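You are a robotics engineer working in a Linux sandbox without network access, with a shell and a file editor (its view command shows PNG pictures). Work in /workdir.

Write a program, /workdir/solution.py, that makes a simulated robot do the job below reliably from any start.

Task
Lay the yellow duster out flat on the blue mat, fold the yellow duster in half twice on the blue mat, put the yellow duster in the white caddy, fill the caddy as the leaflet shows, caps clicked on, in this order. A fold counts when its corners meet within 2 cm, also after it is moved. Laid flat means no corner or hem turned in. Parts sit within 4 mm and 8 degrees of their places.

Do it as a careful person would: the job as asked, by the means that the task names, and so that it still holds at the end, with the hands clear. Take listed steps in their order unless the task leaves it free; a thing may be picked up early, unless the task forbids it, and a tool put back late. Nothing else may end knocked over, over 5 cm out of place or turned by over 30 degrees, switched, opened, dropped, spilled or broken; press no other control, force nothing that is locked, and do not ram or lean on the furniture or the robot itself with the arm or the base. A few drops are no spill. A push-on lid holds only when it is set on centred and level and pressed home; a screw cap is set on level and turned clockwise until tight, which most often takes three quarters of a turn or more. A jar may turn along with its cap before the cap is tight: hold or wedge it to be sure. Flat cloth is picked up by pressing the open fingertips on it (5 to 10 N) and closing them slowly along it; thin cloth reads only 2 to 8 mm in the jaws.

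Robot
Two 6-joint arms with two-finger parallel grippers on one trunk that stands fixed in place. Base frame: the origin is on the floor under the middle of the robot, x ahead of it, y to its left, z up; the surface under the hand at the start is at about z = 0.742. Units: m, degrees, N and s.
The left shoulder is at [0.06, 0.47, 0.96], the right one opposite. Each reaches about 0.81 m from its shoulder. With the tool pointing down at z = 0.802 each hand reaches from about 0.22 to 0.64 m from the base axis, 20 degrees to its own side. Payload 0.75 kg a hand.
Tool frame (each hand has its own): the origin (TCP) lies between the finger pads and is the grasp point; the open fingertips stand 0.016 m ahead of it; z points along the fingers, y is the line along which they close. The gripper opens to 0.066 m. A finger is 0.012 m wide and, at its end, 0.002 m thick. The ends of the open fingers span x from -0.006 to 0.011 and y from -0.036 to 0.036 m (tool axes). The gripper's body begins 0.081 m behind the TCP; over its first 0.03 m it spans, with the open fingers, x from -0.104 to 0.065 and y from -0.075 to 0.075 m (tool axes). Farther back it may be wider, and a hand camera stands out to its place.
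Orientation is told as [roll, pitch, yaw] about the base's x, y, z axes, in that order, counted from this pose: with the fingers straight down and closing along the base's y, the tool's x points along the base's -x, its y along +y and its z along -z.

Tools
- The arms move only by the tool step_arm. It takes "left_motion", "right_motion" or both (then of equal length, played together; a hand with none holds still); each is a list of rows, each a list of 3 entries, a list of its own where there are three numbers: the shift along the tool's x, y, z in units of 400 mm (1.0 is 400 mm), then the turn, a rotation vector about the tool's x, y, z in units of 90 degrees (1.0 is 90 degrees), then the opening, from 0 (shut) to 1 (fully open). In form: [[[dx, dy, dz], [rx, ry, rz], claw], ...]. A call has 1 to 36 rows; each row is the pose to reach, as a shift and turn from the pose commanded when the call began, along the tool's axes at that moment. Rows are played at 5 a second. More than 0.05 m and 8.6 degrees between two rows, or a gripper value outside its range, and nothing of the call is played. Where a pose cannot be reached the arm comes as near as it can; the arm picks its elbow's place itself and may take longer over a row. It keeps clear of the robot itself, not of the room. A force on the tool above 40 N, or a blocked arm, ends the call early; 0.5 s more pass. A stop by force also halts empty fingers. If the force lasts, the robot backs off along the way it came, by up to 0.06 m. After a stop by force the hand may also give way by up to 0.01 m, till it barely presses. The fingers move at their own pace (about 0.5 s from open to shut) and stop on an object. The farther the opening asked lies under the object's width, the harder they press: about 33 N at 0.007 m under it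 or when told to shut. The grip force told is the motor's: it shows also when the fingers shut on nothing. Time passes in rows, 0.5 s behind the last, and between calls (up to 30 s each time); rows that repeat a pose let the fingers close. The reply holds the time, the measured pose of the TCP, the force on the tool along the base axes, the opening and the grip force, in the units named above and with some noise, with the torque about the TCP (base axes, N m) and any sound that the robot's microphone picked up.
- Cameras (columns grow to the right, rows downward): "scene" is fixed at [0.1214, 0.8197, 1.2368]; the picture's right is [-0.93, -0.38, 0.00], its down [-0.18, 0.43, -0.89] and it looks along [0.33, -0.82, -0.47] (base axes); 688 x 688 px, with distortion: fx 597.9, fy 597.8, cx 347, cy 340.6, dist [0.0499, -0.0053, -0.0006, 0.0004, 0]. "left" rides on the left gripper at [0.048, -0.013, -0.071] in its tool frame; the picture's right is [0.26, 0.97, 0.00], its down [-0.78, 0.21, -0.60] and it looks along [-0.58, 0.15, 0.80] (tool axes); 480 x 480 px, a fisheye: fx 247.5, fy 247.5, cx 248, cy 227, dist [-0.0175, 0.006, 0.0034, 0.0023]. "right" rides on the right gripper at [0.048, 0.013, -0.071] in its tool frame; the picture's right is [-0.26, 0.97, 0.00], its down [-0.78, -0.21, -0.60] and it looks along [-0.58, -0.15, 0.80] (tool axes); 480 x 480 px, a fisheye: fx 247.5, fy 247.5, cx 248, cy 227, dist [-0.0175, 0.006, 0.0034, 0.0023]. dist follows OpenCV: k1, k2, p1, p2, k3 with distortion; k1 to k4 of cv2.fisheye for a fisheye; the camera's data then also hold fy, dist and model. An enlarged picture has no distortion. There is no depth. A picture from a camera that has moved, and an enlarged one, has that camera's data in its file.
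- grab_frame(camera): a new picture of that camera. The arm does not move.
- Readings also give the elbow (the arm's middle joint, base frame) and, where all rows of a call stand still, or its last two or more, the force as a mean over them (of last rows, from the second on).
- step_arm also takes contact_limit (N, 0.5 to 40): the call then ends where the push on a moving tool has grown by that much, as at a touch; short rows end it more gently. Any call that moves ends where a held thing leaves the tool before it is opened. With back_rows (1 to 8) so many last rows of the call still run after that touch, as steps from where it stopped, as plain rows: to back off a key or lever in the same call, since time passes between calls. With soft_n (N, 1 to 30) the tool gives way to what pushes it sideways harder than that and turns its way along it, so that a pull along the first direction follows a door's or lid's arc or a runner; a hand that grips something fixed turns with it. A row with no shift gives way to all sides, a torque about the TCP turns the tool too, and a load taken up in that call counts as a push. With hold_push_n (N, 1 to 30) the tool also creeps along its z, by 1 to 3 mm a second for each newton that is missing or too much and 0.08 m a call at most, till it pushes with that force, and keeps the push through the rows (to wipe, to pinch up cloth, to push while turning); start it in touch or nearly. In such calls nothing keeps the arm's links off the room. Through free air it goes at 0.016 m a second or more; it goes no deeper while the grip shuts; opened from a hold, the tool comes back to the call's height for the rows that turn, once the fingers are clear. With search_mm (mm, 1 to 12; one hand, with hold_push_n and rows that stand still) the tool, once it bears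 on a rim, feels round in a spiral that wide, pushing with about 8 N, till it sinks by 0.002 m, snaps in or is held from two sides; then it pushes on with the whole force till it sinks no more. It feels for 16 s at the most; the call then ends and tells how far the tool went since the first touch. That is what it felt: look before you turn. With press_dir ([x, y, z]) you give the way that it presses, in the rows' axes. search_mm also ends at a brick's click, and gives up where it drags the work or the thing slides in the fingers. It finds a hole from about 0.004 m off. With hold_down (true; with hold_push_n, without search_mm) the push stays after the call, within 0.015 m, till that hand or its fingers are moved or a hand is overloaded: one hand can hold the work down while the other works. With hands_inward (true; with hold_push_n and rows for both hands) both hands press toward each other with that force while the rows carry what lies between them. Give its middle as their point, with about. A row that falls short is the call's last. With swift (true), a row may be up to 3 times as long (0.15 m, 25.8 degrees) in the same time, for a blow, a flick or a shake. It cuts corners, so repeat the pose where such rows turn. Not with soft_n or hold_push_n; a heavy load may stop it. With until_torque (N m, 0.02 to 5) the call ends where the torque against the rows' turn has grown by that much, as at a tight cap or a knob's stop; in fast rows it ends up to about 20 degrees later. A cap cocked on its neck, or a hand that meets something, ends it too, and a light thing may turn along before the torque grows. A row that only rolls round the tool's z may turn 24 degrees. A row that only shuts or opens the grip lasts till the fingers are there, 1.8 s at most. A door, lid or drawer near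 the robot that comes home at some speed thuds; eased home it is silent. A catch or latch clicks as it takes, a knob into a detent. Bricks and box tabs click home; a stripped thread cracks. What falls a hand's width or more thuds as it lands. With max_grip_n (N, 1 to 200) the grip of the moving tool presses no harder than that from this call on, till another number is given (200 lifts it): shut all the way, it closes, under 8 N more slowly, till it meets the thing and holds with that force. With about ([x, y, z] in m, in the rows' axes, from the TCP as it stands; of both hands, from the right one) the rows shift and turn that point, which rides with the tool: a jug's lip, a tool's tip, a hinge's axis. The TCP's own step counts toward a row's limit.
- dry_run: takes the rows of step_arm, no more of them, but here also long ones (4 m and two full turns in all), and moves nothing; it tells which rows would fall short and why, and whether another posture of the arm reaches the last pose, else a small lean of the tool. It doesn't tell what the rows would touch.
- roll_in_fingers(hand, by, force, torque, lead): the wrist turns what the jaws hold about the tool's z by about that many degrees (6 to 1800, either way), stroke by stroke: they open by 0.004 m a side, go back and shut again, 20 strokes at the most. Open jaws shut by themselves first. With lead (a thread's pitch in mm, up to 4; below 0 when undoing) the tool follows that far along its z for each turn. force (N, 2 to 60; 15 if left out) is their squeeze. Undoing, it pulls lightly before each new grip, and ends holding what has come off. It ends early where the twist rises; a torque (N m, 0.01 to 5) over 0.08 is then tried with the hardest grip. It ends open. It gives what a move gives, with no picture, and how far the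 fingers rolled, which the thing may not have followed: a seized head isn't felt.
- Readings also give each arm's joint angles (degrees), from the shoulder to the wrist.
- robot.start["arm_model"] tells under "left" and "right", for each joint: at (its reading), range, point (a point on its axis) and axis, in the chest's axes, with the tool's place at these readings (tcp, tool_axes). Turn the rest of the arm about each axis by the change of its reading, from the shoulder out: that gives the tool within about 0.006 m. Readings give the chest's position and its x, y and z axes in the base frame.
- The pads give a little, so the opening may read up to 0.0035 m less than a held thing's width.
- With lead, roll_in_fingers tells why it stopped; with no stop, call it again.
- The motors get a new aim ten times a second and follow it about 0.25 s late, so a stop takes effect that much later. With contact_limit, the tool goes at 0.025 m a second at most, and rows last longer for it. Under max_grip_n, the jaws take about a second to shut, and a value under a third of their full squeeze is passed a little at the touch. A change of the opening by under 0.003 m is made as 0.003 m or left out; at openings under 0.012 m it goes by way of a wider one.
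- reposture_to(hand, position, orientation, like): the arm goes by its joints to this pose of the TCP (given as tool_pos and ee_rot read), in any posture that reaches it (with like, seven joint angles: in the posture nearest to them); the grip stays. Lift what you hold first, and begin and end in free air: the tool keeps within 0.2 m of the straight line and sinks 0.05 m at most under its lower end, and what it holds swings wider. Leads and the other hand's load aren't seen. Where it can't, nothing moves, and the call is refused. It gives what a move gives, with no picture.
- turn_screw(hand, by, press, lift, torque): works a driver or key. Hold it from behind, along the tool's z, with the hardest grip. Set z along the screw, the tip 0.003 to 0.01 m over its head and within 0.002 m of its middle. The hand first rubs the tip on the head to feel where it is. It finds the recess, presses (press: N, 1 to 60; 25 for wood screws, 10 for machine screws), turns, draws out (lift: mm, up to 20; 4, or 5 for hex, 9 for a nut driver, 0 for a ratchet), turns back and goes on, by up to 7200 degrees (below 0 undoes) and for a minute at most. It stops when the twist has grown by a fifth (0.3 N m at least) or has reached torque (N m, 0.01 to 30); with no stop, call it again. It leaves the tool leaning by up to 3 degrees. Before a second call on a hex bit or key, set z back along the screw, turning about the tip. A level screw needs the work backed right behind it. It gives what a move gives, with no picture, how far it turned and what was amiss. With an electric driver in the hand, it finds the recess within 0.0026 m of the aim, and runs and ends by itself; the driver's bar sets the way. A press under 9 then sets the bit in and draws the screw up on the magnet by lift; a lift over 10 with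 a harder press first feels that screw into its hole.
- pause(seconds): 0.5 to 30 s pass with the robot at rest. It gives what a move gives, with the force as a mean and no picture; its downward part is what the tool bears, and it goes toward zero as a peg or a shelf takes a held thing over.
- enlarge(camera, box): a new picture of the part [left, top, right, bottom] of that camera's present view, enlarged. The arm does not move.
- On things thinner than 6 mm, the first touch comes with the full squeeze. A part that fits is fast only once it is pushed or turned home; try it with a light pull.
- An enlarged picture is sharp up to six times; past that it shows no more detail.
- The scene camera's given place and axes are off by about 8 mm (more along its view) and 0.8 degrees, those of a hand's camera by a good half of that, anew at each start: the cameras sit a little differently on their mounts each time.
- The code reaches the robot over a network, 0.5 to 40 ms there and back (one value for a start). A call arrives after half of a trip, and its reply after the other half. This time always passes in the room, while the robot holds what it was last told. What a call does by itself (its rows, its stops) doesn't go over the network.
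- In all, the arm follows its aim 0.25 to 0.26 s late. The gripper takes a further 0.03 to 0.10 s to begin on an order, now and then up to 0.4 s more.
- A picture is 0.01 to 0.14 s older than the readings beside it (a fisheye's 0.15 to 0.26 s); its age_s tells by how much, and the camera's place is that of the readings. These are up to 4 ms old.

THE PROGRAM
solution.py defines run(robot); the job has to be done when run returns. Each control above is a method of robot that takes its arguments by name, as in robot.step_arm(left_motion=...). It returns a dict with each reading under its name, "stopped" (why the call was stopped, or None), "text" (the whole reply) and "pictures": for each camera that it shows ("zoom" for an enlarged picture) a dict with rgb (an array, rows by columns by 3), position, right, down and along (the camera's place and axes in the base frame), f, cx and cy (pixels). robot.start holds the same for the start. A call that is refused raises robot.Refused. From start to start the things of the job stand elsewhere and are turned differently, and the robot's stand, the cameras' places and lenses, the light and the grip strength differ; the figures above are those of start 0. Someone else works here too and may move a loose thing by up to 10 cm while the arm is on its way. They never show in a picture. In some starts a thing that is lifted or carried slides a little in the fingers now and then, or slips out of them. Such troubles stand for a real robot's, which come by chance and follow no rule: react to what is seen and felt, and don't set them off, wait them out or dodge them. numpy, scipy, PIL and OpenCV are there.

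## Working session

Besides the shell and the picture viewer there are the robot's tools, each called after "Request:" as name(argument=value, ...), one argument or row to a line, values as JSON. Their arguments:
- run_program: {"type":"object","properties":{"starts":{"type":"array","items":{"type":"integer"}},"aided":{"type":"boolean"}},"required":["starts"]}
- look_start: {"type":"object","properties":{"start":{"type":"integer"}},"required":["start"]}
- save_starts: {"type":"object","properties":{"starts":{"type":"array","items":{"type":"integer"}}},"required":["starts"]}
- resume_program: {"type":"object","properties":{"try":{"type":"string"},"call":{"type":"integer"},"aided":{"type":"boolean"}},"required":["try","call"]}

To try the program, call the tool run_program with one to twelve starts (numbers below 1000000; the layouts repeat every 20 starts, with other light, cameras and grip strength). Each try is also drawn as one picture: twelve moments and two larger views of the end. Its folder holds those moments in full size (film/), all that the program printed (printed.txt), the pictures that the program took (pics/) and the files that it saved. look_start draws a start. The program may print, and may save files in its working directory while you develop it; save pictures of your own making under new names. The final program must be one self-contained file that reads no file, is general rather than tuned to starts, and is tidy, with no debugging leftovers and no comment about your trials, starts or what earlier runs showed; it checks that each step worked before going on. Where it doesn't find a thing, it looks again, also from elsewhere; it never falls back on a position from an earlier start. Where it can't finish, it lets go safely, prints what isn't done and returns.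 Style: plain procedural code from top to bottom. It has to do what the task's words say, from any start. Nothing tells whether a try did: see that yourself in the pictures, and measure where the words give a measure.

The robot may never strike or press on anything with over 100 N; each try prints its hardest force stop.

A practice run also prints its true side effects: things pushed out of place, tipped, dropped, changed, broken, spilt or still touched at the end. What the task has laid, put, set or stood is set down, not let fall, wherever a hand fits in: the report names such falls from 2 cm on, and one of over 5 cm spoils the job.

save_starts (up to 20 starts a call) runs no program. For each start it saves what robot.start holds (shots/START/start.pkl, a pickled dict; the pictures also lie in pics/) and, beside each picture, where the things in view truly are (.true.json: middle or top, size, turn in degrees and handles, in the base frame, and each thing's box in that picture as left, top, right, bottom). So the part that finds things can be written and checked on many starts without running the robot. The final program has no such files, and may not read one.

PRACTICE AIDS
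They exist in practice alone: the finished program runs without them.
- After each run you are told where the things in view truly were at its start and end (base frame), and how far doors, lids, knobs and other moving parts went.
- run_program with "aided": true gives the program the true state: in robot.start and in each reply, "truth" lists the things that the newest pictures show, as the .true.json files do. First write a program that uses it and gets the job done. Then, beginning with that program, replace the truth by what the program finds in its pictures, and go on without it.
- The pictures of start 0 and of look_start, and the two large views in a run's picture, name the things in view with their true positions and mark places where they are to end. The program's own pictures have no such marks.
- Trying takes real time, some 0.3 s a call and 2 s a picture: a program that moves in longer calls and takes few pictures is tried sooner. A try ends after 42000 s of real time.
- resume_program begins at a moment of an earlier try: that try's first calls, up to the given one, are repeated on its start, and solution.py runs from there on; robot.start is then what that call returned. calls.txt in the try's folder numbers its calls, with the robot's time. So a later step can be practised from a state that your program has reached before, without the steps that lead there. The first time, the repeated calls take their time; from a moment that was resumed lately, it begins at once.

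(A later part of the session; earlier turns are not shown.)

```bash
cd /workdir && cat src/a_head.py src/b_kin.py src/c_motion.py
```

```text
"""Lay out and fold the duster, put it in the caddy, then stand the cleaning kit in the caddy's wells.

Lengths are in metres and angles in degrees unless a name says otherwise. All poses are true poses in
the base frame: the motion layer makes up for joint offsets, sag and friction.
"""
import cv2
import numpy as np
from scipy import ndimage
from scipy.optimize import least_squares
from scipy.spatial.transform import Rotation

HANDS = ("left", "right")
SIDE = {"left": 1, "right": -1}
OTHER = {"left": "right", "right": "left"}
UP = np.array([0.0, 0.0, 1.0])

MAT_Z = 0.742
TABLE_Z = 0.740
MAT_HALF = np.array([0.2193, 0.2143])

JAW = 0.066
TIP = np.array([0.0025, 0.0, 0.016])     # middle of the fingertips, tool frame

S = {}                                   # everything that is learnt while the program runs


class GiveUp(Exception):
    """A step cannot be finished."""


# ---------------------------------------------------------------- geometry and kinematics

DOWN = np.diag([-1.0, 1.0, -1.0])
FLANGE = np.array([[0.0, 0.0, 1.0], [0.0, 1.0, 0.0], [-1.0, 0.0, 0.0]])
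ARM_SPAN = 0.592                         # farthest shoulder-to-wrist distance that is used


def rotvec(v):
    return cv2.Rodrigues(np.asarray(v, float))[0]


def rotlog(R):
    return Rotation.from_matrix(R).as_rotvec()


def turn_z(deg):
    return rotvec([0, 0, np.radians(deg)])


def unit(v):
    v = np.asarray(v, float)
    return v / (np.linalg.norm(v, axis=-1, keepdims=True) + 1e-12)


def norm(v):
    return np.linalg.norm(v, axis=-1)


def wrap(deg, period=360):
    return (deg + period / 2) % period - period / 2


def angle_of(v):
    return np.degrees(np.arctan2(v[1], v[0]))


def direction(deg):
    return np.array([np.cos(np.radians(deg)), np.sin(np.radians(deg))])


def at_height(xy, z):
    return np.array([xy[0], xy[1], z])


def facing(heading, tilt=0.0, twist=0.0):
    """Tool axes with the fingers leaning by tilt toward heading; without twist they close level, across it."""
    return turn_z(heading) @ rotvec([0, -np.radians(tilt), 0]) @ turn_z(twist) @ DOWN


def bearing(hand, p):
    return angle_of(np.asarray(p)[:2] - S["shoulder"][hand][:2])


def forward(hand, q):
    """TCP, tool axes and the joints' axes and points for six joint angles (radians)."""
    s = -SIDE[hand]
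    shoulder = S["shoulder"][hand]
    R1 = rotvec([0, 0, s * q[0]])
    R2 = R1 @ rotvec([0, q[1], 0])
    R3 = R2 @ rotvec([0, q[2] - np.pi / 2, 0])
    R5 = R3 @ rotvec([s * q[3], 0, 0]) @ rotvec([0, q[4], 0])
    elbow = shoulder + R2 @ [0.06, 0, 0.3]
    wrist = elbow + 0.3 * R3[:, 0]
    R = R5 @ rotvec([s * q[5], 0, 0]) @ FLANGE
    return wrist + 0.2 * R[:, 2], R, (R1[:, 1], R5[:, 1], elbow, wrist)


def inverse(hand, p, R, near=None):
    """Joint angles (radians) for a tool pose, in the wrist posture nearest to near."""
    s = -SIDE[hand]
    w = p - 0.2 * R[:, 2] - S["shoulder"][hand]
    yaw, out, d = np.arctan2(w[1], w[0]), np.hypot(w[0], w[1]), norm(w)
    upper, lower, crank = np.hypot(0.06, 0.3), 0.3, np.arctan2(0.06, 0.3)
    at_shoulder = np.arccos(np.clip((upper ** 2 + d ** 2 - lower ** 2) / (2 * upper * d), -1, 1))
    at_elbow = np.arccos(np.clip((upper ** 2 + lower ** 2 - d ** 2) / (2 * upper * lower), -1, 1))
    q2, q3 = np.arctan2(out, w[2]) - at_shoulder - crank, np.pi - at_elbow + crank
    M = (rotvec([0, 0, yaw]) @ rotvec([0, q2 + q3 - np.pi / 2, 0])).T @ R @ FLANGE.T
    roll, pitch = np.arctan2(M[1, 0], -M[2, 0]), np.arccos(np.clip(M[0, 0], -1, 1))
    twist = np.arctan2(M[0, 1], M[0, 2])
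    both = wrap(np.array([[s * yaw, q2, q3, s * roll, pitch, s * twist],
                          [s * yaw, q2, q3, s * roll + np.pi, -pitch, s * twist + np.pi]]), 2 * np.pi)
    return both[np.argmin(np.abs(both[:, 3] - (0 if near is None else near[3])))]


def reachable(hand, p, R, margin=0.0):
    d = norm(p - 0.2 * R[:, 2] - S["shoulder"][hand])
    q = np.degrees(inverse(hand, p, R))
    return (0.16 < d < ARM_SPAN - margin and q[1] - np.degrees(S["offset"][hand][1]) < 69 - 200 * margin
            and 8 < q[4] < 120 and abs(q[5]) < 165 and abs(q[3]) < 80)


def least_tilt(hand, points, heading, most=45, margin=0.012, least=0):
    """The smallest lean toward heading with which the hand reaches all the points, or None."""
    for tilt in np.arange(least, most + 0.1, 2.5):
        if all(reachable(hand, p, facing(heading, tilt), margin) for p in points):
            return tilt
    return None


def give(hand, p, R):
    """How far the tool gives to a push from below (metres a newton)."""
    hinge, wrist_hinge, elbow, wrist = forward(hand, inverse(hand, p, R))[2]
    levers = [np.cross(axis, p - point)[2] for axis, point in ((hinge, S["shoulder"][hand]), (hinge, elbow), (wrist_hinge, wrist))]
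    return np.radians([0.14, 0.165, 0.5]) @ np.square(levers) + 0.0001


def sag(hand, q):
    """How far gravity pulls each joint off its command (radians)."""
    p, R, (hinge, wrist_hinge, elbow, wrist) = forward(hand, q)
    shoulder = S["shoulder"][hand]
    loads = [(7.8, (shoulder + elbow) / 2), (6.9, (elbow + wrist) / 2), (8.8, wrist + 0.07 * R[:, 2] - 0.01 * R[:, 0])]

    def torque(axis, point, first):
        return sum(w * (axis[1] * (c - point)[0] - axis[0] * (c - point)[1]) for w, c in loads[first:])

    return np.radians([0, 0.15 * torque(hinge, shoulder, 0), 0.165 * torque(hinge, elbow, 1), 0,
                       0.5 * torque(wrist_hinge, wrist, 2), 0])


def hand_balls(p, R, opening):
    """Balls (x, y, z, radius) that fill out a hand."""
    half = opening / 2
    local = np.array([[0.002, half + 0.003, 0.008, 0.009], [0.002, half + 0.009, -0.012, 0.014], [0.0, half + 0.016, -0.036, 0.021],
                      [0.0, half + 0.018, -0.064, 0.024], [0.0, 0.05, -0.10, 0.032]])
    local = np.vstack([local, local * [1, -1, 1, 1],
                       [[0.05, 0, -0.082, 0.026], [0, 0, -0.105, 0.04], [0, 0, -0.15, 0.04], [0, 0, -0.2, 0.04],
                        [-0.05, 0, -0.135, 0.025], [-0.088, 0, -0.122, 0.036]]])
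    return np.c_[p + local[:, :3] @ R.T, local[:, 3]]


def arm_balls(hand, p, R, opening):
    elbow, wrist = forward(hand, inverse(hand, p, R))[2][2:]
    return np.vstack([hand_balls(p, R, opening), np.c_[np.linspace(elbow, wrist, 7), np.full(7, 0.04)]])


def gap(balls, others):
    """The least distance between two sets of balls."""
    if not len(others):
        return 1.0
    return (norm(balls[:, None, :3] - others[None, :, :3]) - balls[:, None, 3] - others[None, :, 3]).min()


def arms_gap(left, right):
    return gap(arm_balls("left", *left), arm_balls("right", *right))


# ---------------------------------------------------------------- motion

FRICTION = np.radians([0.28, 0.27, 0.48, 0.14, 0.14, 0.34])     # how far a moving joint trails its command, without load


def begin(robot):
    start = robot.start
    chest = np.array(start["chest position"])
    S.clear()
    S.update(robot=robot, shoulder={}, offset={}, mount={}, mount_read={}, command={}, aim={}, lead={},
             joints={}, lens=start["pictures"], gain={}, scene_fix=np.zeros(6), parts={}, tables={}, adrift=set())
    for hand in HANDS:
        S["shoulder"][hand] = np.round(chest, 2) + [0.06, 0.47 * SIDE[hand], 0]
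        S["offset"][hand] = np.zeros(6)
        S["lead"][hand] = np.zeros(6)
    take_readings(start)
    for hand in HANDS:
        p, R = read_pose(hand)
        picture = start["pictures"][hand]
        S["mount_read"][hand] = (R.T @ (picture["position"] - p), R.T @ camera_axes(picture))
        S["mount"][hand] = np.zeros(6)
        S["aim"][hand] = (p, R, min(start[hand + "_grip_width"], JAW))
        lose_track(hand)


def read_pose(hand):
    reply = S["reply"]
    R = Rotation.from_euler("xyz", reply[hand + "_ee_rot"], degrees=True).as_matrix() @ DOWN
    return np.array(reply[hand + "_tool_pos"]), R


def take_readings(reply):
    S["reply"] = reply
    for hand in HANDS:
        told = np.radians(np.delete(reply[hand + "_joint angles"], 2))
        S["joints"][hand] = inverse(hand, *read_pose(hand), told)


def pose(hand):
    """Where the TCP truly is, and its axes."""
    return forward(hand, S["joints"][hand] + S["offset"][hand])[:2]


def width(hand):
    return S["reply"][hand + "_grip_width"]


def tcp_for(tips, R):
    """The TCP that puts the middle of the fingertips at tips."""
    return np.asarray(tips, float) - R @ TIP


def friction(hand, q):
    return FRICTION + [0, 0.5, 0, 0, 0, 0] * np.abs(sag(hand, q))


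def command_for(hand, q):
    """The pose to command so that the motors come to the angles q."""
    return forward(hand, q - sag(hand, q) + friction(hand, q) * S["lead"][hand])[:2]


def lose_track(hand, opening=None):
    """After a move that the robot ended or steered by itself, go on from where the hand is."""
    S["aim"][hand] = (*pose(hand), S["aim"][hand][2] if opening is None else opening)
    S["lead"][hand] = np.zeros(6)
    S["command"][hand] = command_for(hand, S["joints"][hand])
    S["adrift"].add(hand)


def find_track(hand):
    """In free air, command a pose outright, so that the commanded pose is known again and the wrist is not flipped."""
    q = inverse(hand, *read_pose(hand))
    p, R = command_for(hand, q)
    try:
        reply = S["robot"].reposture_to(hand=hand, position=p.tolist(), like=np.insert(np.degrees(q), 2, 0).tolist(),
                                        orientation=Rotation.from_matrix(R @ DOWN).as_euler("xyz", degrees=True).tolist())
    except S["robot"].Refused:
        return
    take_readings(reply)
    S["command"][hand] = (p, R)
    S["adrift"].discard(hand)


def send(rows, **options):
    """Play commanded poses (position, axes, opening), as many for each hand. Returns why it stopped, or None."""
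    count = len(next(iter(rows.values())))
    size = int(np.ceil(count / np.ceil(count / 36)))
    for first in range(0, count, size):
        motions = {}
        for hand, poses in rows.items():
            p0, R0 = S["command"][hand]
            motions[hand + "_motion"] = [
                [(R0.T @ (p - p0) / 0.4).tolist(), (rotlog(R0.T @ R) / (np.pi / 2)).tolist(),
                 float(np.clip(opening / JAW, 0, 1))] for p, R, opening in poses[first:first + size]]
        reply = S["robot"].step_arm(**motions, **options)
        take_readings(reply)
        stopped = reply["stopped"] or ("out of reach" if "out of reach" in reply["text"] else None)
        for hand, poses in rows.items():
            S["command"][hand] = poses[first:first + size][-1][:2]
            if stopped or "hold_push_n" in options:
                lose_track(hand, poses[first:first + size][-1][2])
        if stopped:
            return stopped
    return None


def follow(paths, hold=0, **options):
    """Move through true poses, one a row, and then rest for hold rows."""
    rows = {}
    for hand, path in paths.items():
        before = inverse(hand, *S["aim"][hand][:2], S["joints"][hand])
        rows[hand] = []
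        for p, R, opening in path:
            q = inverse(hand, p, R, before)
            lead = S["lead"][hand]
            extra = (lead - np.clip(lead, -1, 1)) * np.exp(-np.abs(q - before).max() / np.radians(12))
            S["lead"][hand] = np.clip(lead + (q - before) / np.radians(0.12), np.minimum(extra, 0) - 1, np.maximum(extra, 0) + 1)
            rows[hand].append((*command_for(hand, q - S["offset"][hand]), opening))
            before = q
        S["aim"][hand] = path[-1]
    rows = split_long_rows(rows, 3 if options.get("swift") else 1)
    return send({hand: r + [r[-1]] * hold for hand, r in rows.items()}, **options)


def blend(a, b, t):
    return a[0] + (b[0] - a[0]) * t, a[1] @ rotvec(rotlog(a[1].T @ b[1]) * t), a[2] + (b[2] - a[2]) * t


def stride(a, b, step, turn):
    return max(norm(b[0] - a[0]) / step, np.degrees(norm(rotlog(a[1].T @ b[1]))) / turn)


def split_long_rows(rows, scale):
    last = {hand: (*S["command"][hand], r[0][2]) for hand, r in rows.items()}
    out = {hand: [] for hand in rows}
    for i in range(len(next(iter(rows.values())))):
        parts = int(max(stride(last[h], rows[h][i], 0.0495 * scale, 8.5 * scale) for h in rows)) + 1
        for hand in rows:
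            out[hand] += [blend(last[hand], rows[hand][i], k / parts) for k in range(1, parts + 1)]
            last[hand] = rows[hand][i]
    return out


def move(goals, step=0.042, turn=7.2, hold=0, **options):
    """Move hands along straight lines through waypoints (position, axes, opening); None keeps a value."""
    ways = {}
    for hand, points in goals.items():
        ways[hand] = [S["aim"][hand]]
        for point in points if isinstance(points, list) else [points]:
            point = tuple(point) + (None,) * (3 - len(point))
            ways[hand].append(tuple(old if new is None else new for old, new in zip(ways[hand][-1], point)))
    legs = max(len(way) for way in ways.values()) - 1
    for way in ways.values():
        way += [way[-1]] * (legs + 1 - len(way))
    lengths = [max(max(stride(w[i], w[i + 1], step, turn), abs(w[i + 1][2] - w[i][2]) / 0.03, 1e-3)
                   for w in ways.values()) for i in range(legs)]
    ends = np.cumsum([0] + lengths)
    count = int(np.ceil(ends[-1] + (1.0 if ends[-1] > 1 else 0)))
    pace = np.minimum(1, np.minimum(np.arange(count) + 0.7, (count - np.arange(count) - 0.5) / 1.3))
    marks = np.interp(np.cumsum(pace) / pace.sum() * ends[-1], ends, np.arange(legs + 1))
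    paths = {hand: [blend(way[min(int(m), legs - 1)], way[min(int(m), legs - 1) + 1], m - min(int(m), legs - 1))
                    for m in marks] for hand, way in ways.items()}
    return follow(paths, hold, **options)


def set_jaws(openings, rows=1, hold=0, **options):
    """Open or shut the fingers over so many rows while the arms hold their commands."""
    poses = {}
    for hand, opening in openings.items():
        p, R, before = S["aim"][hand]
        poses[hand] = [(*S["command"][hand], o) for o in list(np.linspace(before, opening, rows + 1)[1:]) + [opening] * hold]
        S["aim"][hand] = (p, R, opening)
    return send(poses, **options)


def miss(hand):
    """From where the TCP is to where it should be."""
    return S["aim"][hand][0] - pose(hand)[0]


def settle(hands, tolerance=0.001, tries=3, slack=0.0):
    """Take out what sag and friction have left of the error, in free air. The height may stay off by slack."""
    for _ in range(tries):
        rows = {}
        for hand in hands:
            p, R, opening = S["aim"][hand]
            p = p - np.clip(miss(hand)[2], -slack, slack) * UP
            if norm(p - pose(hand)[0]) < tolerance and norm(rotlog(R.T @ pose(hand)[1])) < np.radians(1):
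                continue
            now = S["joints"][hand]
            q = inverse(hand, p, R, now) - S["offset"][hand]
            lead = (inverse(hand, *S["command"][hand], now) + sag(hand, now) - now) / friction(hand, now)
            way = np.sign(q - now) * (np.abs(q - now) > np.radians(0.07))
            S["lead"][hand] = np.where(way == 0, 0.8 * lead, way * np.clip(way * lead, 0.85, 3))
            rows[hand] = [(*command_for(hand, q), opening)]
        if not rows:
            return
        send(split_long_rows(rows, 1))
```

```bash
cd /workdir && cat src/d_camera.py src/e_calib.py src/f_clear.py
```

```text
# ---------------------------------------------------------------- cameras


def camera_axes(picture):
    u, _, v = np.linalg.svd(np.array([picture["right"], picture["down"], picture["along"]]).T)
    return u @ v


def place_view(view):
    """Give a view the true place and axes of its camera."""
    name = view["camera"]
    if name == "scene":
        view["p"] = view["position"] + S["scene_fix"][:3]
        view["R"] = rotvec(S["scene_fix"][3:]) @ camera_axes(view)
    else:
        view["tool"] = forward(name, view["q"] + S["offset"][name])[:2]
        p, R = mount_pose(name, S["mount"][name])
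        view["p"], view["R"] = view["tool"][0] + view["tool"][1] @ p, view["tool"][1] @ R
    return view


def mount_pose(hand, fix):
    p, R = S["mount_read"][hand]
    return p + fix[:3], rotvec(fix[3:]) @ R


def look(camera, around=None):
    """A new picture with its camera's true pose; with points given, the part that shows them, enlarged."""
    side = size = S["lens"][camera]["rgb"].shape[0]
    if around is not None:
        pixels = np.clip(project(place_view(dict(S["lens"][camera], camera=camera, q=S["joints"].get(camera))), around), 0, size)
        side = np.clip(np.ptp(pixels, axis=0).max(), size / 6, size)
    if side < 0.75 * size:
        corner = np.clip((pixels.min(0) + pixels.max(0) - side) / 2, 0, size - side)
        picture = S["robot"].enlarge(camera=camera, box=[int(b) for b in np.r_[corner, corner + side]])["pictures"]["zoom"]
    else:
        picture = S["robot"].grab_frame(camera=camera)["pictures"][camera]
    view = dict(picture, camera=camera)
    if camera != "scene":
        p, R = S["mount_read"][camera]
        tool_axes = camera_axes(view) @ R.T
        view["q"] = inverse(camera, view["position"] - tool_axes @ p, tool_axes, S["joints"][camera])
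    return place_view(view)


def camera_rays(view, pixels):
    """Unit rays in the camera's own axes."""
    d = (np.asarray(pixels, float).reshape(-1, 2) - [view["cx"], view["cy"]]) / [view["f"], view.get("fy", view["f"])]
    if view.get("model") == "fisheye":
        k, r = view["dist"], np.maximum(norm(d), 1e-9)
        t = r
        for _ in range(8):
            t = r / (1 + t ** 2 * (k[0] + t ** 2 * (k[1] + t ** 2 * (k[2] + t ** 2 * k[3]))))
        return np.c_[d * (np.sin(t) / r)[:, None], np.cos(t)]
    if "dist" in view and len(d):
        d = cv2.undistortPoints(d[:, None], np.eye(3), np.asarray(view["dist"], float))[:, 0]
    return unit(np.c_[d, np.ones(len(d))])


def camera_pixels(view, X):
    """Pixels of points given in the camera's own axes."""
    if view.get("model") == "fisheye":
        k, r = view["dist"], np.maximum(np.hypot(X[..., 0], X[..., 1]), 1e-9)
        t = np.minimum(np.arctan2(r, X[..., 2]), 1.5)
        s = t * (1 + t ** 2 * (k[0] + t ** 2 * (k[1] + t ** 2 * (k[2] + t ** 2 * k[3])))) / r
        x, y = X[..., 0] * s, X[..., 1] * s
    else:
        depth = np.maximum(X[..., 2], 1e-3)
        x, y = np.clip(X[..., 0] / depth, -2, 2), np.clip(X[..., 1] / depth, -2, 2)
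        if "dist" in view:
            k, r2 = view["dist"], x * x + y * y
            s = 1 + r2 * (k[0] + r2 * (k[1] + r2 * k[4]))
            x, y = x * s + 2 * k[2] * x * y + k[3] * (r2 + 2 * x * x), y * s + k[2] * (r2 + 2 * y * y) + 2 * k[3] * x * y
    return np.stack([x * view["f"] + view["cx"], y * view.get("fy", view["f"]) + view["cy"]], -1)


def project(view, points):
    return camera_pixels(view, (np.asarray(points, float) - view["p"]) @ view["R"])


def rays(view, pixels):
    return camera_rays(view, pixels) @ view["R"].T


def on_plane(view, pixels, z):
    d = rays(view, pixels)
    return view["p"] + d * ((z - view["p"][2]) / np.minimum(d[:, 2], -1e-3))[:, None]


def sample(image, pixels, outside=0):
    """Values of an image at an (n, m, 2) array of pixels."""
    pixels = pixels.astype(np.float32)
    return cv2.remap(image, pixels[..., 0], pixels[..., 1], cv2.INTER_LINEAR, borderValue=(outside,) * 3)


def hsv(view):
    """Hue in degrees, saturation from 0 to 1 and value, with the table white-balanced to grey 160."""
    if "hsv" not in view:
        rgb = cv2.GaussianBlur(view["rgb"].astype(np.float32), (0, 0), 0.8) * np.float32(S["gain"].get(view["camera"], 1))
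        view["hsv"] = cv2.split(cv2.cvtColor(rgb, cv2.COLOR_RGB2HSV))
    return view["hsv"]


def disc(radius):
    return cv2.getStructuringElement(cv2.MORPH_ELLIPSE, (2 * radius + 1, 2 * radius + 1))


def tidy(mask, radius=1):
    return cv2.morphologyEx(mask.astype(np.uint8), cv2.MORPH_OPEN, disc(radius)) > 0


def grow(mask, radius):
    return cv2.dilate(mask.astype(np.uint8), disc(radius)) > 0


def mat_mask(view):
    h, s, v = hsv(view)
    return tidy((h > 196) & (h < 244) & (s > 0.27) & (v > 45))


def balance_white(views):
    """Take each camera's colour cast from the grey table round the mat."""
    greys = {}
    for view in views:
        mat, (h, s, v) = mat_mask(view), hsv(view)
        if mat.sum() > 1000:
            ring = grow(mat, 8) & ~grow(mat, 3) & (s < 0.25) & (v > np.median(v[mat]))
            greys.setdefault(view["camera"], []).append(view["rgb"][ring])
    for camera, pixels in greys.items():
        if len(np.vstack(pixels)) > 200:
            S["gain"][camera] = 160 / np.median(np.vstack(pixels), axis=0)
    for view in views:
        del view["hsv"]


# ---------------------------------------------------------------- calibration on the mat's edges and the fingers

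FINGER_EDGES = np.array([[[7.53, 2.14, 16.08], [11.29, 23.25, -14.0]],      # outline of a finger, from its pad (mm)
                         [[7.53, 1.21, 16.08], [-3.01, 1.21, 16.08]],
                         [[-3.01, 1.21, 16.08], [-17.84, 5.47, -24.0]]]) / 1000

# Offset from the mat's middle (outward to the hand's own side), height, heading off the arm's line, tilt, twist.
CALIBRATION_POSES = [(-0.13, 0.14, 1.05, 0, 5, 0), (-0.05, 0.16, 0.98, -15, 15, -50), (-0.06, 0.13, 0.91, 15, 25, -10),
                     (-0.14, 0.13, 0.92, 0, 0, 45), (-0.12, 0.20, 1.02, -20, 20, 85), (-0.16, 0.15, 1.06, 20, -12, 20),
                     (-0.10, 0.13, 0.95, 10, 35, 30)]


def mat_border(view):
    """Sub-pixel points of the mat's outline: those against the table, and those against something dark."""
    mask = mat_mask(view)
    outlines = [c[:, 0] for c in cv2.findContours(mask.astype(np.uint8), cv2.RETR_EXTERNAL, cv2.CHAIN_APPROX_NONE)[0] if cv2.contourArea(c) > 600]
    if not outlines:
        return np.zeros((0, 2)), np.zeros((0, 2))
    points = np.vstack(outlines)[::2]
    gy, gx = np.gradient(cv2.GaussianBlur(mask.astype(np.float32), (0, 0), 2.5))
    outward = -unit(np.c_[gx[points[:, 1], points[:, 0]], gy[points[:, 1], points[:, 0]]])
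    steps = np.arange(-4, 4.6, 0.5)
    profile = sample(view["rgb"].astype(np.float32), points[:, None] + outward[:, None] * steps[:, None])
    inner, outer = profile[:, :2].mean(1), profile[:, -2:].mean(1)
    found = []
    for channel, keep in ((0, (outer[:, 0] > inner[:, 0] + 35) & (np.ptp(outer, axis=1) < 0.25 * outer.max(1))),
                          (2, outer[:, 2] < 0.6 * inner[:, 2])):
        share = np.clip((profile[keep, :, channel] - inner[keep, channel, None]) / (outer - inner)[keep, channel, None], 0, 1)
        found.append(points[keep] + outward[keep] * (steps[-1] + 0.25 - share.sum(1) * 0.5)[:, None])
    return found


def mat_corners(mat, inset=0.0):
    signs = np.array([[-1, -1], [1, -1], [1, 1], [-1, 1]])
    return np.c_[mat[:2] + (signs * (MAT_HALF - inset)) @ turn_z(mat[2])[:2, :2].T, np.full(4, MAT_Z)]


def off_segments(directions, starts, ends):
    """Signed angle from each ray to the nearest of some segments, all as seen from the origin."""
    a, b = unit(starts), unit(ends)
    n = unit(np.cross(a, b))
    across = directions @ n.T
    beyond = np.maximum(0, np.maximum(-directions @ np.cross(n, a).T, directions @ np.cross(n, b).T))
    gap = np.hypot(across, beyond)
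    pick = np.arange(len(gap)), gap.argmin(1)
    return gap[pick] * np.sign(across[pick])


def off_mat(view, mat):
    corners = mat_corners(mat) - view["p"]
    return off_segments(view["border"] @ view["R"].T, corners, np.roll(corners, -1, 0)) * 250


def finger_edges(opening):
    edges = FINGER_EDGES + [0, opening / 2, 0]
    return np.concatenate([edges, edges * [1, -1, 1]])


def off_fingers(hand, directions):
    p, R = mount_pose(hand, S["mount"][hand])
    edges = finger_edges(JAW) - p
    return off_segments(directions @ R.T, edges[:, 0], edges[:, 1]) * 250


def thin_out(points, most):
    return points[::int(np.ceil(max(len(points), 1) / most))]


def find_mat(views):
    """The mat's middle and turn, roughly, from cameras that are not calibrated yet."""
    blue = np.vstack([on_plane(v, thin_out(np.argwhere(mat_mask(v))[:, ::-1], 3000), MAT_Z) for v in views])
    blue = blue[(blue[:, 0] > 0.15) & (blue[:, 0] < 0.95) & (np.abs(blue[:, 1]) < 0.5)]
    if len(blue) < 300:
        return None
    return np.r_[np.percentile(blue[:, :2], [2, 98], axis=0).mean(0), 0.0]


def fit_calibration(views):
    """Fit joint offsets, camera mounts and the mat's place. Returns the share of the mat's edge points that fit."""
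    fingers = {hand: [np.zeros((0, 3))] for hand in HANDS}
    for view in views:
        table_side, dark_side = mat_border(view)
        view["border"] = camera_rays(view, thin_out(table_side, 90))
        if view["camera"] in HANDS:
            seen = camera_rays(view, dark_side)
            p, R = S["mount_read"][view["camera"]]
            tips = unit(np.array([[0.003, JAW / 2, 0.016], [0.003, -JAW / 2, 0.016]]) - p) @ R
            fingers[view["camera"]].append(seen[(seen @ tips.T).max(1) > np.cos(0.27)])
    fingers = {hand: thin_out(np.vstack(f), 150) for hand, f in fingers.items()}
    arm_spread = [0.02] * 6 + [0.005] * 3 + [0.006] * 3
    spread = np.array(arm_spread * 2 + [0.007] * 3 + [0.01] * 3 + [0.05, 0.05, 1.0])
    guess = np.r_[np.zeros(30), S["mat"]]

    def apply(x):
        x = guess + x * spread
        for i, hand in enumerate(HANDS):
            S["offset"][hand], S["mount"][hand] = x[12 * i:12 * i + 6], x[12 * i + 6:12 * i + 12]
        S["scene_fix"], S["mat"] = x[24:30], x[30:]
        return np.concatenate([off_mat(place_view(v), S["mat"]) for v in views])

    def errors(x, scale, finger_weight):
        e = np.concatenate([apply(x)] + [finger_weight * off_fingers(h, fingers[h]) for h in HANDS])
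        return np.r_[np.sign(e) * scale * np.sqrt(np.log1p((e / scale) ** 2)), x * max(1.5, scale)]

    x = np.zeros(33)
    for scale, finger_weight in ((12, 0), (3, 0.3), (1.5, 0.7), (1, 1)):
        x = least_squares(errors, x, args=(scale, finger_weight), max_nfev=8, ftol=1e-4).x
    return np.mean(np.abs(apply(x)) < 1.5)


def rest_pose(hand):
    p = np.array([0.33, 0.40 * SIDE[hand], 1.05])
    return p, facing(bearing(hand, p)), JAW


def calibrate():
    """Learn how the arms and the cameras differ from what they report, and where the mat lies. Returns the pictures."""
    lifted = {h: [(at_height(pose(h)[0], max(pose(h)[0][2], 1.0)), None, JAW)] for h in HANDS}
    middle = np.array([0.5, 0.0, 0.0])
    for hand in HANDS:
        find_track(hand)
    views = []
    for attempt in range(3):
        for i, (dx, dy, z, swing, tilt, twist) in enumerate(CALIBRATION_POSES):
            goals = {}
            for hand in HANDS:
                p = np.array([middle[0] + dx - 0.02 * attempt, middle[1] + SIDE[hand] * dy, z])
                R = facing(bearing(hand, p) + SIDE[hand] * swing, tilt, SIDE[hand] * twist)
                while not reachable(hand, p, R, 0.02):
                    p = p - 0.01 * at_height(direction(bearing(hand, p)), 0)
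                goals[hand] = lifted.pop(hand, []) + [(p, R, JAW)]
            move(goals, hold=1)
            views += [look(hand) for hand in HANDS]
            if i == 0:
                views.append(look("scene"))
                found = find_mat(views)
                middle = middle if found is None else found
        S["mat"] = find_mat(views)
        if S["mat"] is not None and fit_calibration(views) > 0.75:
            for hand in HANDS:
                p, R, opening = S["aim"][hand]
                S["aim"][hand] = (*forward(hand, inverse(hand, p, R) + S["offset"][hand])[:2], opening)
            balance_white(views)
            return views
    raise GiveUp("the blue mat was not found")




# ---------------------------------------------------------------- keeping clear

# The parts are round. Their shapes as (height, radius), and their colours with the heights between which these show (mm).
SHAPES = {"bottle": [(0, 15.7), (20, 15.7), (60, 15.7), (74, 15.7), (75, 15), (75, 10), (88, 10), (92, 7), (92, 6), (101, 6)],
          "tube": [(0, 12.7), (22, 12.7), (58, 12.7), (71, 12.7), (72, 12), (72, 9.6), (78.5, 9.6), (82, 8.3)],
          "brush": [(0, 8.6), (25, 8.6), (45, 8.6), (45, 7.5), (56, 7.5), (76, 10.7), (86, 7)],
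          "blower": [(0, 20.7), (25, 20.7), (25, 15), (38, 20.8), (48, 21.9), (56, 21.3), (70, 17), (78, 11), (83, 4.5), (115, 1.7)],
          "bottle cap": [(0, 13.3), (29.4, 13.3), (30, 12.7)],
          "tube cap": [(0, 13.3), (14.6, 13.3), (15.2, 12.7)]}
COLOURS = {"bottle": ("teal", (0, 20), (60, 75)), "tube": ("orange", (0, 22), (58, 82)), "brush": ("red", (0, 45)),
           "blower": ("red", (25, 83)), "bottle cap": ("teal", (0, 30)), "tube cap": ("orange", (0, 16))}
PARTS = {name: (max(r for _, r in shape) / 1000, shape[-1][0] / 1000) for name, shape in SHAPES.items()}      # radius and height


def part_balls(name, place):
    radius, height = PARTS[name]
    return np.array([[*(place[0] + z * place[1]), radius + 0.002] for z in np.arange(height - 0.6 * radius, 0, -radius)])


def fixed_balls():
    """Balls along the edge of the robot's own platform, and over the face of the leaflet behind the mat."""
    x, y = S["mat"][0] + MAT_HALF[0], S["mat"][1]
    return np.array([[0.13, across, 0.80, 0.045] for across in np.arange(-0.6, 0.61, 0.04)]
                    + [[x + 0.045 + 0.55 * z, y + across, TABLE_Z + z, 0.025] for across in np.arange(-0.16, 0.161, 0.04) for z in np.arange(0, 0.2, 0.035)])


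def obstacles():
    """Balls that fill out what is fixed, the parts and the caddy's walls."""
    balls = [fixed_balls()] + [part_balls(name, place) for name, place in S["parts"].items()]
    if "caddy" in S:
        rim = caddy_point([[-0.102, 0.102], [0.165, 0.102], [0.165, -0.102], [-0.102, -0.102], [-0.102, 0.102]])
        balls.append([[p[0], p[1], 0.759, 0.012] for a, b in zip(rim, rim[1:]) for p in np.linspace(a, b, 16)])
    return np.vstack(balls)


def caddy_point(local):
    """From the caddy's own plan, whose origin is the middle of the tray, to the base frame."""
    return S["caddy"][:2] + np.asarray(local, float) @ turn_z(S["caddy"][2])[:2, :2].T


def room_gap(goal):
    return gap(hand_balls(*goal), obstacles())


def way_gap(ways):
    """The least gap between the two arms as they follow equally long lists of waypoints from where they are."""
    ways = {hand: [S["aim"][hand]] + ways.get(hand, []) for hand in HANDS}
    legs = max(len(way) for way in ways.values()) - 1
    ways = {hand: way + [way[-1]] * (legs + 1 - len(way)) for hand, way in ways.items()}
    return min(arms_gap(*[blend(ways[hand][i], ways[hand][i + 1], t) for hand in HANDS])
               for i in range(legs) for t in (0.2, 0.4, 0.6, 0.8, 1.0))


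def raised(goal, by):
    return goal[0] + by * UP, goal[1], goal[2]


def pulled_in(hand, p, R, margin=0.01):
    """The nearest point to p, toward the shoulder, that the hand reaches with these axes."""
    for _ in range(60):
        if norm(p - 0.2 * R[:, 2] - S["shoulder"][hand]) < ARM_SPAN - margin:
            break
        p = p - 0.005 * at_height(direction(bearing(hand, p)), 0)
    return p


def glide(hand, start, end):
    """Waypoints from one pose to another along which the joints move evenly, so that the wrist never straightens and flips."""
    a, b = inverse(hand, *start[:2]), inverse(hand, *end[:2])
    points = []
    for t in (0.25, 0.5, 0.75):
        straight = blend(start, end, t)
        p, R = forward(hand, a + t * (b - a))[:2]
        points.append(straight if reachable(hand, *straight[:2]) else (at_height(p, max(p[2], straight[0][2])), R, straight[2]))
    return points + [end]


def travel(goals, hold=0):
    """Take hands to a pose, or a list of them, by way of a height that clears the table's things, and clear of each other."""
    def way(hand, back):
        rest = goals[hand] if isinstance(goals[hand], list) else [goals[hand]]
        points = []
        for p, R, opening in (S["aim"][hand], rest[0]):
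            p = at_height(p, max(p[2], 0.895)) - back * at_height(direction(bearing(hand, p)), 0)
            while inverse(hand, p, R)[4] < np.radians(10) and p[2] < 1.1:
                p = p + 0.01 * UP
            points.append((pulled_in(hand, p, R, 0), R, opening))
        return points[:1] + glide(hand, *points) + rest

    for attempt in range(2):
        for hand in S["adrift"] & set(goals):
            move({hand: way(hand, 0)[0]})
            find_track(hand)
        for back in (0.0, 0.06, 0.12, 0.18):
            ways = {hand: way(hand, back) for hand in goals}
            if way_gap(ways) > 0.012:
                break
        if not move(ways, hold=hold):
            return
```

```bash
cd /workdir && cat src/k_partsee.py
```

```text
# ---------------------------------------------------------------- seeing the parts

GRAIN = 0.00025


def part_table(name):
    """Signed distance to a part's surface, by height along its axis (from -0.04) and distance from the axis."""
    if name not in S["tables"]:
        heights, radii = np.array(SHAPES[name]).T / 1000
        z, r = np.meshgrid(np.arange(-0.04, 0.16, GRAIN), np.arange(0, 0.06, GRAIN), indexing="ij")
        inside = r < np.interp(z, heights, radii, left=-1, right=-1)
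        S["tables"][name] = GRAIN * np.where(inside, 0.5 - ndimage.distance_transform_edt(inside), ndimage.distance_transform_edt(~inside) - 0.5)
    return S["tables"][name]


def off_part(name, place, points):
    """Signed distance from points to a part whose place is its foot and its axis."""
    along = (points - place[0]) @ place[1]
    across = norm(points - place[0] - along[..., None] * place[1])
    beyond = np.hypot(np.maximum(0, np.abs(along - 0.06) - 0.1), np.maximum(0, across - 0.06))
    return ndimage.map_coordinates(part_table(name), [(along + 0.04) / GRAIN, across / GRAIN], order=1, mode="nearest") + beyond


def middle_of(name, place):
    return place[0] + place[1] * PARTS[name][1] / 2


def off_outline(name, place, eye, directions):
    """By how much rays pass a part; below zero where they go through it."""
    depth, reach = directions @ (middle_of(name, place) - eye), PARTS[name][1] / 2 + 0.01
    for count in (25, 9):
        depths = depth[:, None] + np.linspace(-reach, reach, count)
        offs = off_part(name, place, eye + directions[:, None] * depths[..., None])
        depth, reach = depths[np.arange(len(depth)), offs.argmin(1)], 2 * reach / (count - 1)
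    return offs.min(1)


def colour_mask(view, colour):
    if colour not in view:
        h, s, v = hsv(view)
        view[colour] = {"teal": (h > 162) & (h < 194) & (s > 0.38) & (v > 22), "orange": (h > 20) & (h < 39.5) & (s > 0.62) & (v > 35),
                        "red": ((h < 17) | (h > 340)) & (s > 0.36) & (v > 18), "dark": (v < 62) & (s < 0.36),
                        "plain": ((s < 0.3) & (v > 66)) | ((h > 200) & (h < 245) & (s > 0.25) & (v > 40))}[colour]
    return view[colour]


def outline_rays(view, mask):
    """Rays to the points where a mask borders on the table, the mat or the caddy."""
    contours = [c[:, 0] for c in cv2.findContours(tidy(mask).astype(np.uint8), cv2.RETR_LIST, cv2.CHAIN_APPROX_NONE)[0] if len(c) > 12]
    if not contours:
        return np.zeros((0, 3))
    points = np.vstack(contours)
    gy, gx = np.gradient(cv2.GaussianBlur(mask.astype(np.float32), (0, 0), 2))
    outward = -unit(np.c_[gx[points[:, 1], points[:, 0]], gy[points[:, 1], points[:, 0]]])
    steps = np.arange(-3, 4.1, 0.5)
    lines = points[:, None] + outward[:, None] * steps[:, None]
    profile = sample(view["rgb"].astype(np.float32), lines)
    change = profile[:, -2:].mean(1) - profile[:, :2].mean(1)
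    share = np.clip(((profile - profile[:, :2].mean(1, keepdims=True)) * change[:, None]).sum(2) / (norm(change)[:, None] ** 2 + 1e-6), 0, 1)
    keep = sample(colour_mask(view, "plain").astype(np.float32), lines[:, -2:]).min(1) > 0.6
    return rays(view, (points + outward * (steps[-1] + 0.25 - share.sum(1) * 0.5)[:, None])[keep])


def rings_of(name, place, count=24):
    """Points round a part at each step of its shape."""
    a = unit(np.cross(place[1], [0.3, 0.9, 0.1] if abs(place[1][2]) > 0.5 else UP))
    around = np.outer(np.cos(np.arange(count) * 2 * np.pi / count), a) + np.outer(np.sin(np.arange(count) * 2 * np.pi / count), np.cross(place[1], a))
    return np.array([place[0] + z / 1000 * place[1] + r / 1000 * around for z, r in SHAPES[name]])


def in_well(name, place):
    """Tells whether a part's foot is down in its well."""
    return name in WELLS and "caddy" in S and norm((place[0] - well_floor(name))[:2]) < 0.012 and place[0][2] < RIM_Z - 0.002


def drawn(view, name, place):
    """A picture of a part: 2 where it shows its colour, 1 elsewhere on it, 0 beside it."""
    sunk = 1000 * (RIM_Z - place[0][2]) if in_well(name, place) else 0
    image = np.zeros(view["rgb"].shape[:2], np.uint8)
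    rings = np.round(np.clip(project(view, rings_of(name, place)), -2000, 2000)).astype(np.int32)
    heights = np.array(SHAPES[name])[:, 0]
    for i in np.argsort(-np.abs((heights[1:] + heights[:-1]) / 2000 - (view["p"] - place[0]) @ place[1])):
        coloured = any(max(low, sunk - 3) <= heights[i] and heights[i + 1] <= high for low, high in COLOURS[name][1:])
        cv2.fillConvexPoly(image, cv2.convexHull(rings[i:i + 2].reshape(-1, 2)), 1 + coloured)
    return image


def fit_part(name, views, place, spread, gate=0.008, axes=np.eye(3)):
    """Fit a part's place to its outline. Its middle shifts along and turns about the axes, within about so much each.

    Returns the place, and the share of its coloured skin that is seen where it should be."""
    edges = []
    for view in views:
        found = outline_rays(view, colour_mask(view, COLOURS[name][0]) | (colour_mask(view, "dark") & (name == "blower")))
        found = thin_out(found, 1500)
        if in_well(name, place):
            at_rim = view["p"] + found * ((RIM_Z - view["p"][2]) / found[:, 2:])
            found = found[norm(at_rim[:, :2] - well_floor(name)[:2]) > WELLS[name][1] + 0.003]
        if len(found):
            edges.append((view["p"], thin_out(found[np.abs(off_outline(name, place, view["p"], found)) < gate], 160)))
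    edges = [(eye, found) for eye, found in edges if len(found) > 5]
    spread = np.array(spread, float)

    def placed(x):
        axis = rotvec(axes @ np.radians(x[3:] * spread[3:])) @ place[1]
        return middle_of(name, place) + axes @ (x[:3] * spread[:3]) - axis * PARTS[name][1] / 2, axis

    def errors(x, scale):
        e = np.concatenate([off_outline(name, placed(x), eye, found) for eye, found in edges])
        return np.r_[np.sign(e) * np.sqrt(np.log1p((e / scale) ** 2)), 2 * x]

    x = np.zeros(6)
    for scale in (gate / 2, 0.0012, 0.0005) if edges else ():
        x = least_squares(errors, x, args=(scale,), max_nfev=8, ftol=1e-3).x
    return placed(x), skin_share(name, views, placed(x))


def skin_share(name, views, place):
    """Of the part's coloured skin that is not hidden, the share that shows its colour."""
    right = wrong = 0.0
    for view in views:
        skin = ~grow(drawn(view, name, place) < 2, 2)
        for other, there in S["parts"].items():
            if other != name and norm(middle_of(other, there) - view["p"]) < norm(middle_of(name, place) - view["p"]):
                skin &= drawn(view, other, there) == 0
        right += (skin & colour_mask(view, COLOURS[name][0])).sum() / (skin.sum() + 20)
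        wrong += (skin & colour_mask(view, "plain")).sum() / (skin.sum() + 20)
    return (right + 0.01) / (right + wrong + 0.02)


def ground_at(xy):
    """The height of what a thing stands on there."""
    return MAT_Z if (np.abs(xy[:2] - S["mat"][:2]) < MAT_HALF).all() else TABLE_Z


def locate_parts(views, names):
    """Search the table for parts, and enter those that are found."""
    plan = PLAN[::2, ::2]
    levels = np.arange(0.006, 0.08, 0.008)
    pixels = [[project(view, np.dstack([plan, np.full(plan.shape[:2], TABLE_Z + z)])) for view in views] for z in levels]
    for name in sorted(names, key=lambda name: -PARTS[name][0] * PARTS[name][1]):
        colour, *bands = COLOURS[name]
        signs = []
        for view in views:
            taken = [drawn(view, other, place) for other, place in S["parts"].items() if other != name]
            free = ~grow(np.any(taken, axis=0), 1) if taken else True
            signs.append(((colour_mask(view, colour) - 0.7 * colour_mask(view, "plain")) * free).astype(np.float32))
        score = np.mean([sample(sign, at) for z, level in zip(levels, pixels) if any(a + 3 < 1000 * z < b - 2 for a, b in bands)
                         for sign, at in zip(signs, level)], axis=0)
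        score = cv2.GaussianBlur(score, (0, 0), 1.5)
        xy = plan[np.unravel_index(score.argmax(), score.shape)]
        place, share = fit_part(name, views, (at_height(xy, ground_at(xy)), UP), (0.005, 0.005, 0, 0, 0, 0))
        dbg('located', name, round(float(score.max()), 2), round(share, 2), off_truth(name, place))  #DBG
        if score.max() > 0.2 and share > 0.8:
            S["parts"][name] = place
        else:
            S["parts"].pop(name, None)


def viewpoint(hand, target, distance, swing=0.0):
    """A pose from which the hand looks at a point from about so far, and from one side if it swings."""
    for tilt in np.arange(20, 56, 5):
        R = facing(bearing(hand, target) + swing * (60 - tilt) / 40, tilt)
        p = target - distance * R[:, 2]
        p = at_height(p, max(p[2], 0.9))
        if reachable(hand, p, R, 0.01):
            return p, R, JAW
    R = facing(bearing(hand, target), 10)
    return pulled_in(hand, at_height(target, max(target[2] + distance, 0.9)), R), R, JAW


def search_parts(names, first=()):
    """Look for parts round some spots first, and then all over the table. Tells whether all were found."""
    for name in names:
        S["parts"].pop(name, None)
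    for spot in list(first) + list(S["mat"][:2] + np.array([[0.11, 0.33], [0.03, 0.05], [-0.08, 0.36], [0.2, 0.36], [0.05, -0.28], [-0.1, -0.05]])):
        hand = "left" if spot[1] > min(S["mat"][1] - 0.08, 0) else "right"
        views, box = [], box_round(spot, 0.19, 0.83)
        for swing in (-55, 55):
            travel({hand: viewpoint(hand, at_height(spot, TABLE_Z), 0.27, swing), OTHER[hand]: rest_pose(OTHER[hand])}, hold=1)
            views.append(look(hand, box))
        locate_parts(views + [look("scene", box)], [name for name in names if name not in S["parts"]])
        if all(name in S["parts"] for name in names):
            return True
    return False


# ---------------------------------------------------------------- seeing the caddy

WELLS = {"bottle": (0.0785, 0.0191), "tube": (0.030, 0.0163), "brush": (-0.015, 0.0123), "blower": (-0.071, 0.0243)}      # across, radius
WELL_ROW = 0.147                         # from the middle of the tray
TRAY_HALF = 0.102
RIM_Z, FLOOR_Z = 0.770, 0.745


def well_floor(name):
    return at_height(caddy_point([WELL_ROW, WELLS[name][0]]), FLOOR_Z)


def rim_points(wells, tray):
    """Points along the rims of some wells, and of the tray if asked, with the directions across them, in the caddy's plan."""
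    ring = direction(np.arange(0, 360, 10)).T
    points, across = [[WELL_ROW, WELLS[name][0]] + WELLS[name][1] * ring for name in wells], [ring for _ in wells]
    for side in direction(np.arange(0, 360, 90)).T if tray else []:
        points.append((TRAY_HALF + 0.002) * side + np.outer(np.linspace(-0.1, 0.1, 30), side[::-1]))
        across.append(np.tile(side * 1.8, (30, 1)))
    return np.vstack(points), np.vstack(across)


def brightness(view):
    """How bright the white things are; not a number on all else."""
    grey = cv2.GaussianBlur(view["rgb"].astype(np.float32), (0, 0), 0.7).min(2) * np.float32(np.mean(S["gain"].get(view["camera"], 1)))
    return np.where(hsv(view)[1] < 0.35, grey, np.float32("nan"))


def fit_caddy(views, caddy, wells, tray, steps):
    """Fit the caddy's place, and its turn or else its height, to its bright rims. Returns these, and how much the rims stand out.

    Each step is a spacing, and how many times it is tried to each side."""
    points, across = rim_points(wells, tray)
    lines = np.array([points + o * across for o in (-0.002, 0, 0.002)])
    pivot = points.mean(0)
    images = [brightness(view) for view in views]
    best = np.r_[caddy[:2] + turn_z(caddy[2])[:2, :2] @ pivot, caddy[2:], RIM_Z][:4]
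    for step, count in steps:
        shifts = np.stack(np.meshgrid(*[np.arange(-count, count + 1)] * 2, *[np.arange(-1, 2)]), -1).reshape(-1, 3)
        tries = best + step * (shifts[:, [0, 1, 2, 2]] * ([1, 1, 500, 0] if tray else [1, 1, 0, 1]))
        places = np.array([np.dstack([t[:2] + (lines - pivot) @ turn_z(t[2])[:2, :2].T, np.full(lines.shape[:2], t[3])]) for t in tries])
        scores = np.zeros(len(tries))
        for view, image in zip(views, images):
            seen = sample(image, project(view, places.reshape(3 * len(tries), -1, 3))).reshape(len(tries), 3, -1)
            scores += np.nan_to_num(np.clip(seen[:, 1] - np.maximum(seen[:, 0], seen[:, 2]), -8, 30)).mean(1) / len(views)
        pick = (scores - 0.3 * ((tries[:, 3] - RIM_Z) / 0.002) ** 2).argmax()
        best = tries[pick]
    return np.r_[best[:2] - turn_z(best[2])[:2, :2] @ pivot, best[2:]], scores[pick]


def locate_caddy(views):
    """Search the table for the caddy, and enter it if it is found."""
    ridges = 0
    for view in views:
        flat = sample(np.nan_to_num(brightness(view)), project(view, np.dstack([PLAN, np.full(PLAN.shape[:2], RIM_Z)])))
        ridges = ridges + np.minimum(cv2.morphologyEx(flat, cv2.MORPH_TOPHAT, disc(3)), 25)
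    ridges = cv2.GaussianBlur(ridges, (0, 0), 1) - cv2.GaussianBlur(ridges, (0, 0), 5)
    found = []
    for turn in np.arange(-30, 31, 2.0):
        stencil = np.zeros((281, 281), np.float32)
        np.add.at(stencil, tuple(np.round(rim_points(WELLS, True)[0] @ turn_z(turn)[:2, :2].T / CELL + 140).astype(int).T), 1)
        score = cv2.filter2D(ridges, -1, stencil, borderType=cv2.BORDER_CONSTANT)
        found.append((score.max(), *PLAN[np.unravel_index(score.argmax(), score.shape)], turn))
    caddy, score = fit_caddy(views, np.array(max(found)[1:]), WELLS, True, [(0.001, 3), (0.001, 2), (0.0005, 2), (0.0005, 2)])
    dbg('caddy', (caddy - np.r_[S['mat'] + [-.047, -.335, 0], RIM_Z]).round(4), round(score, 1))  #DBG
    if score > 2:
        S["caddy"] = caddy[:3]
    return score > 2
```

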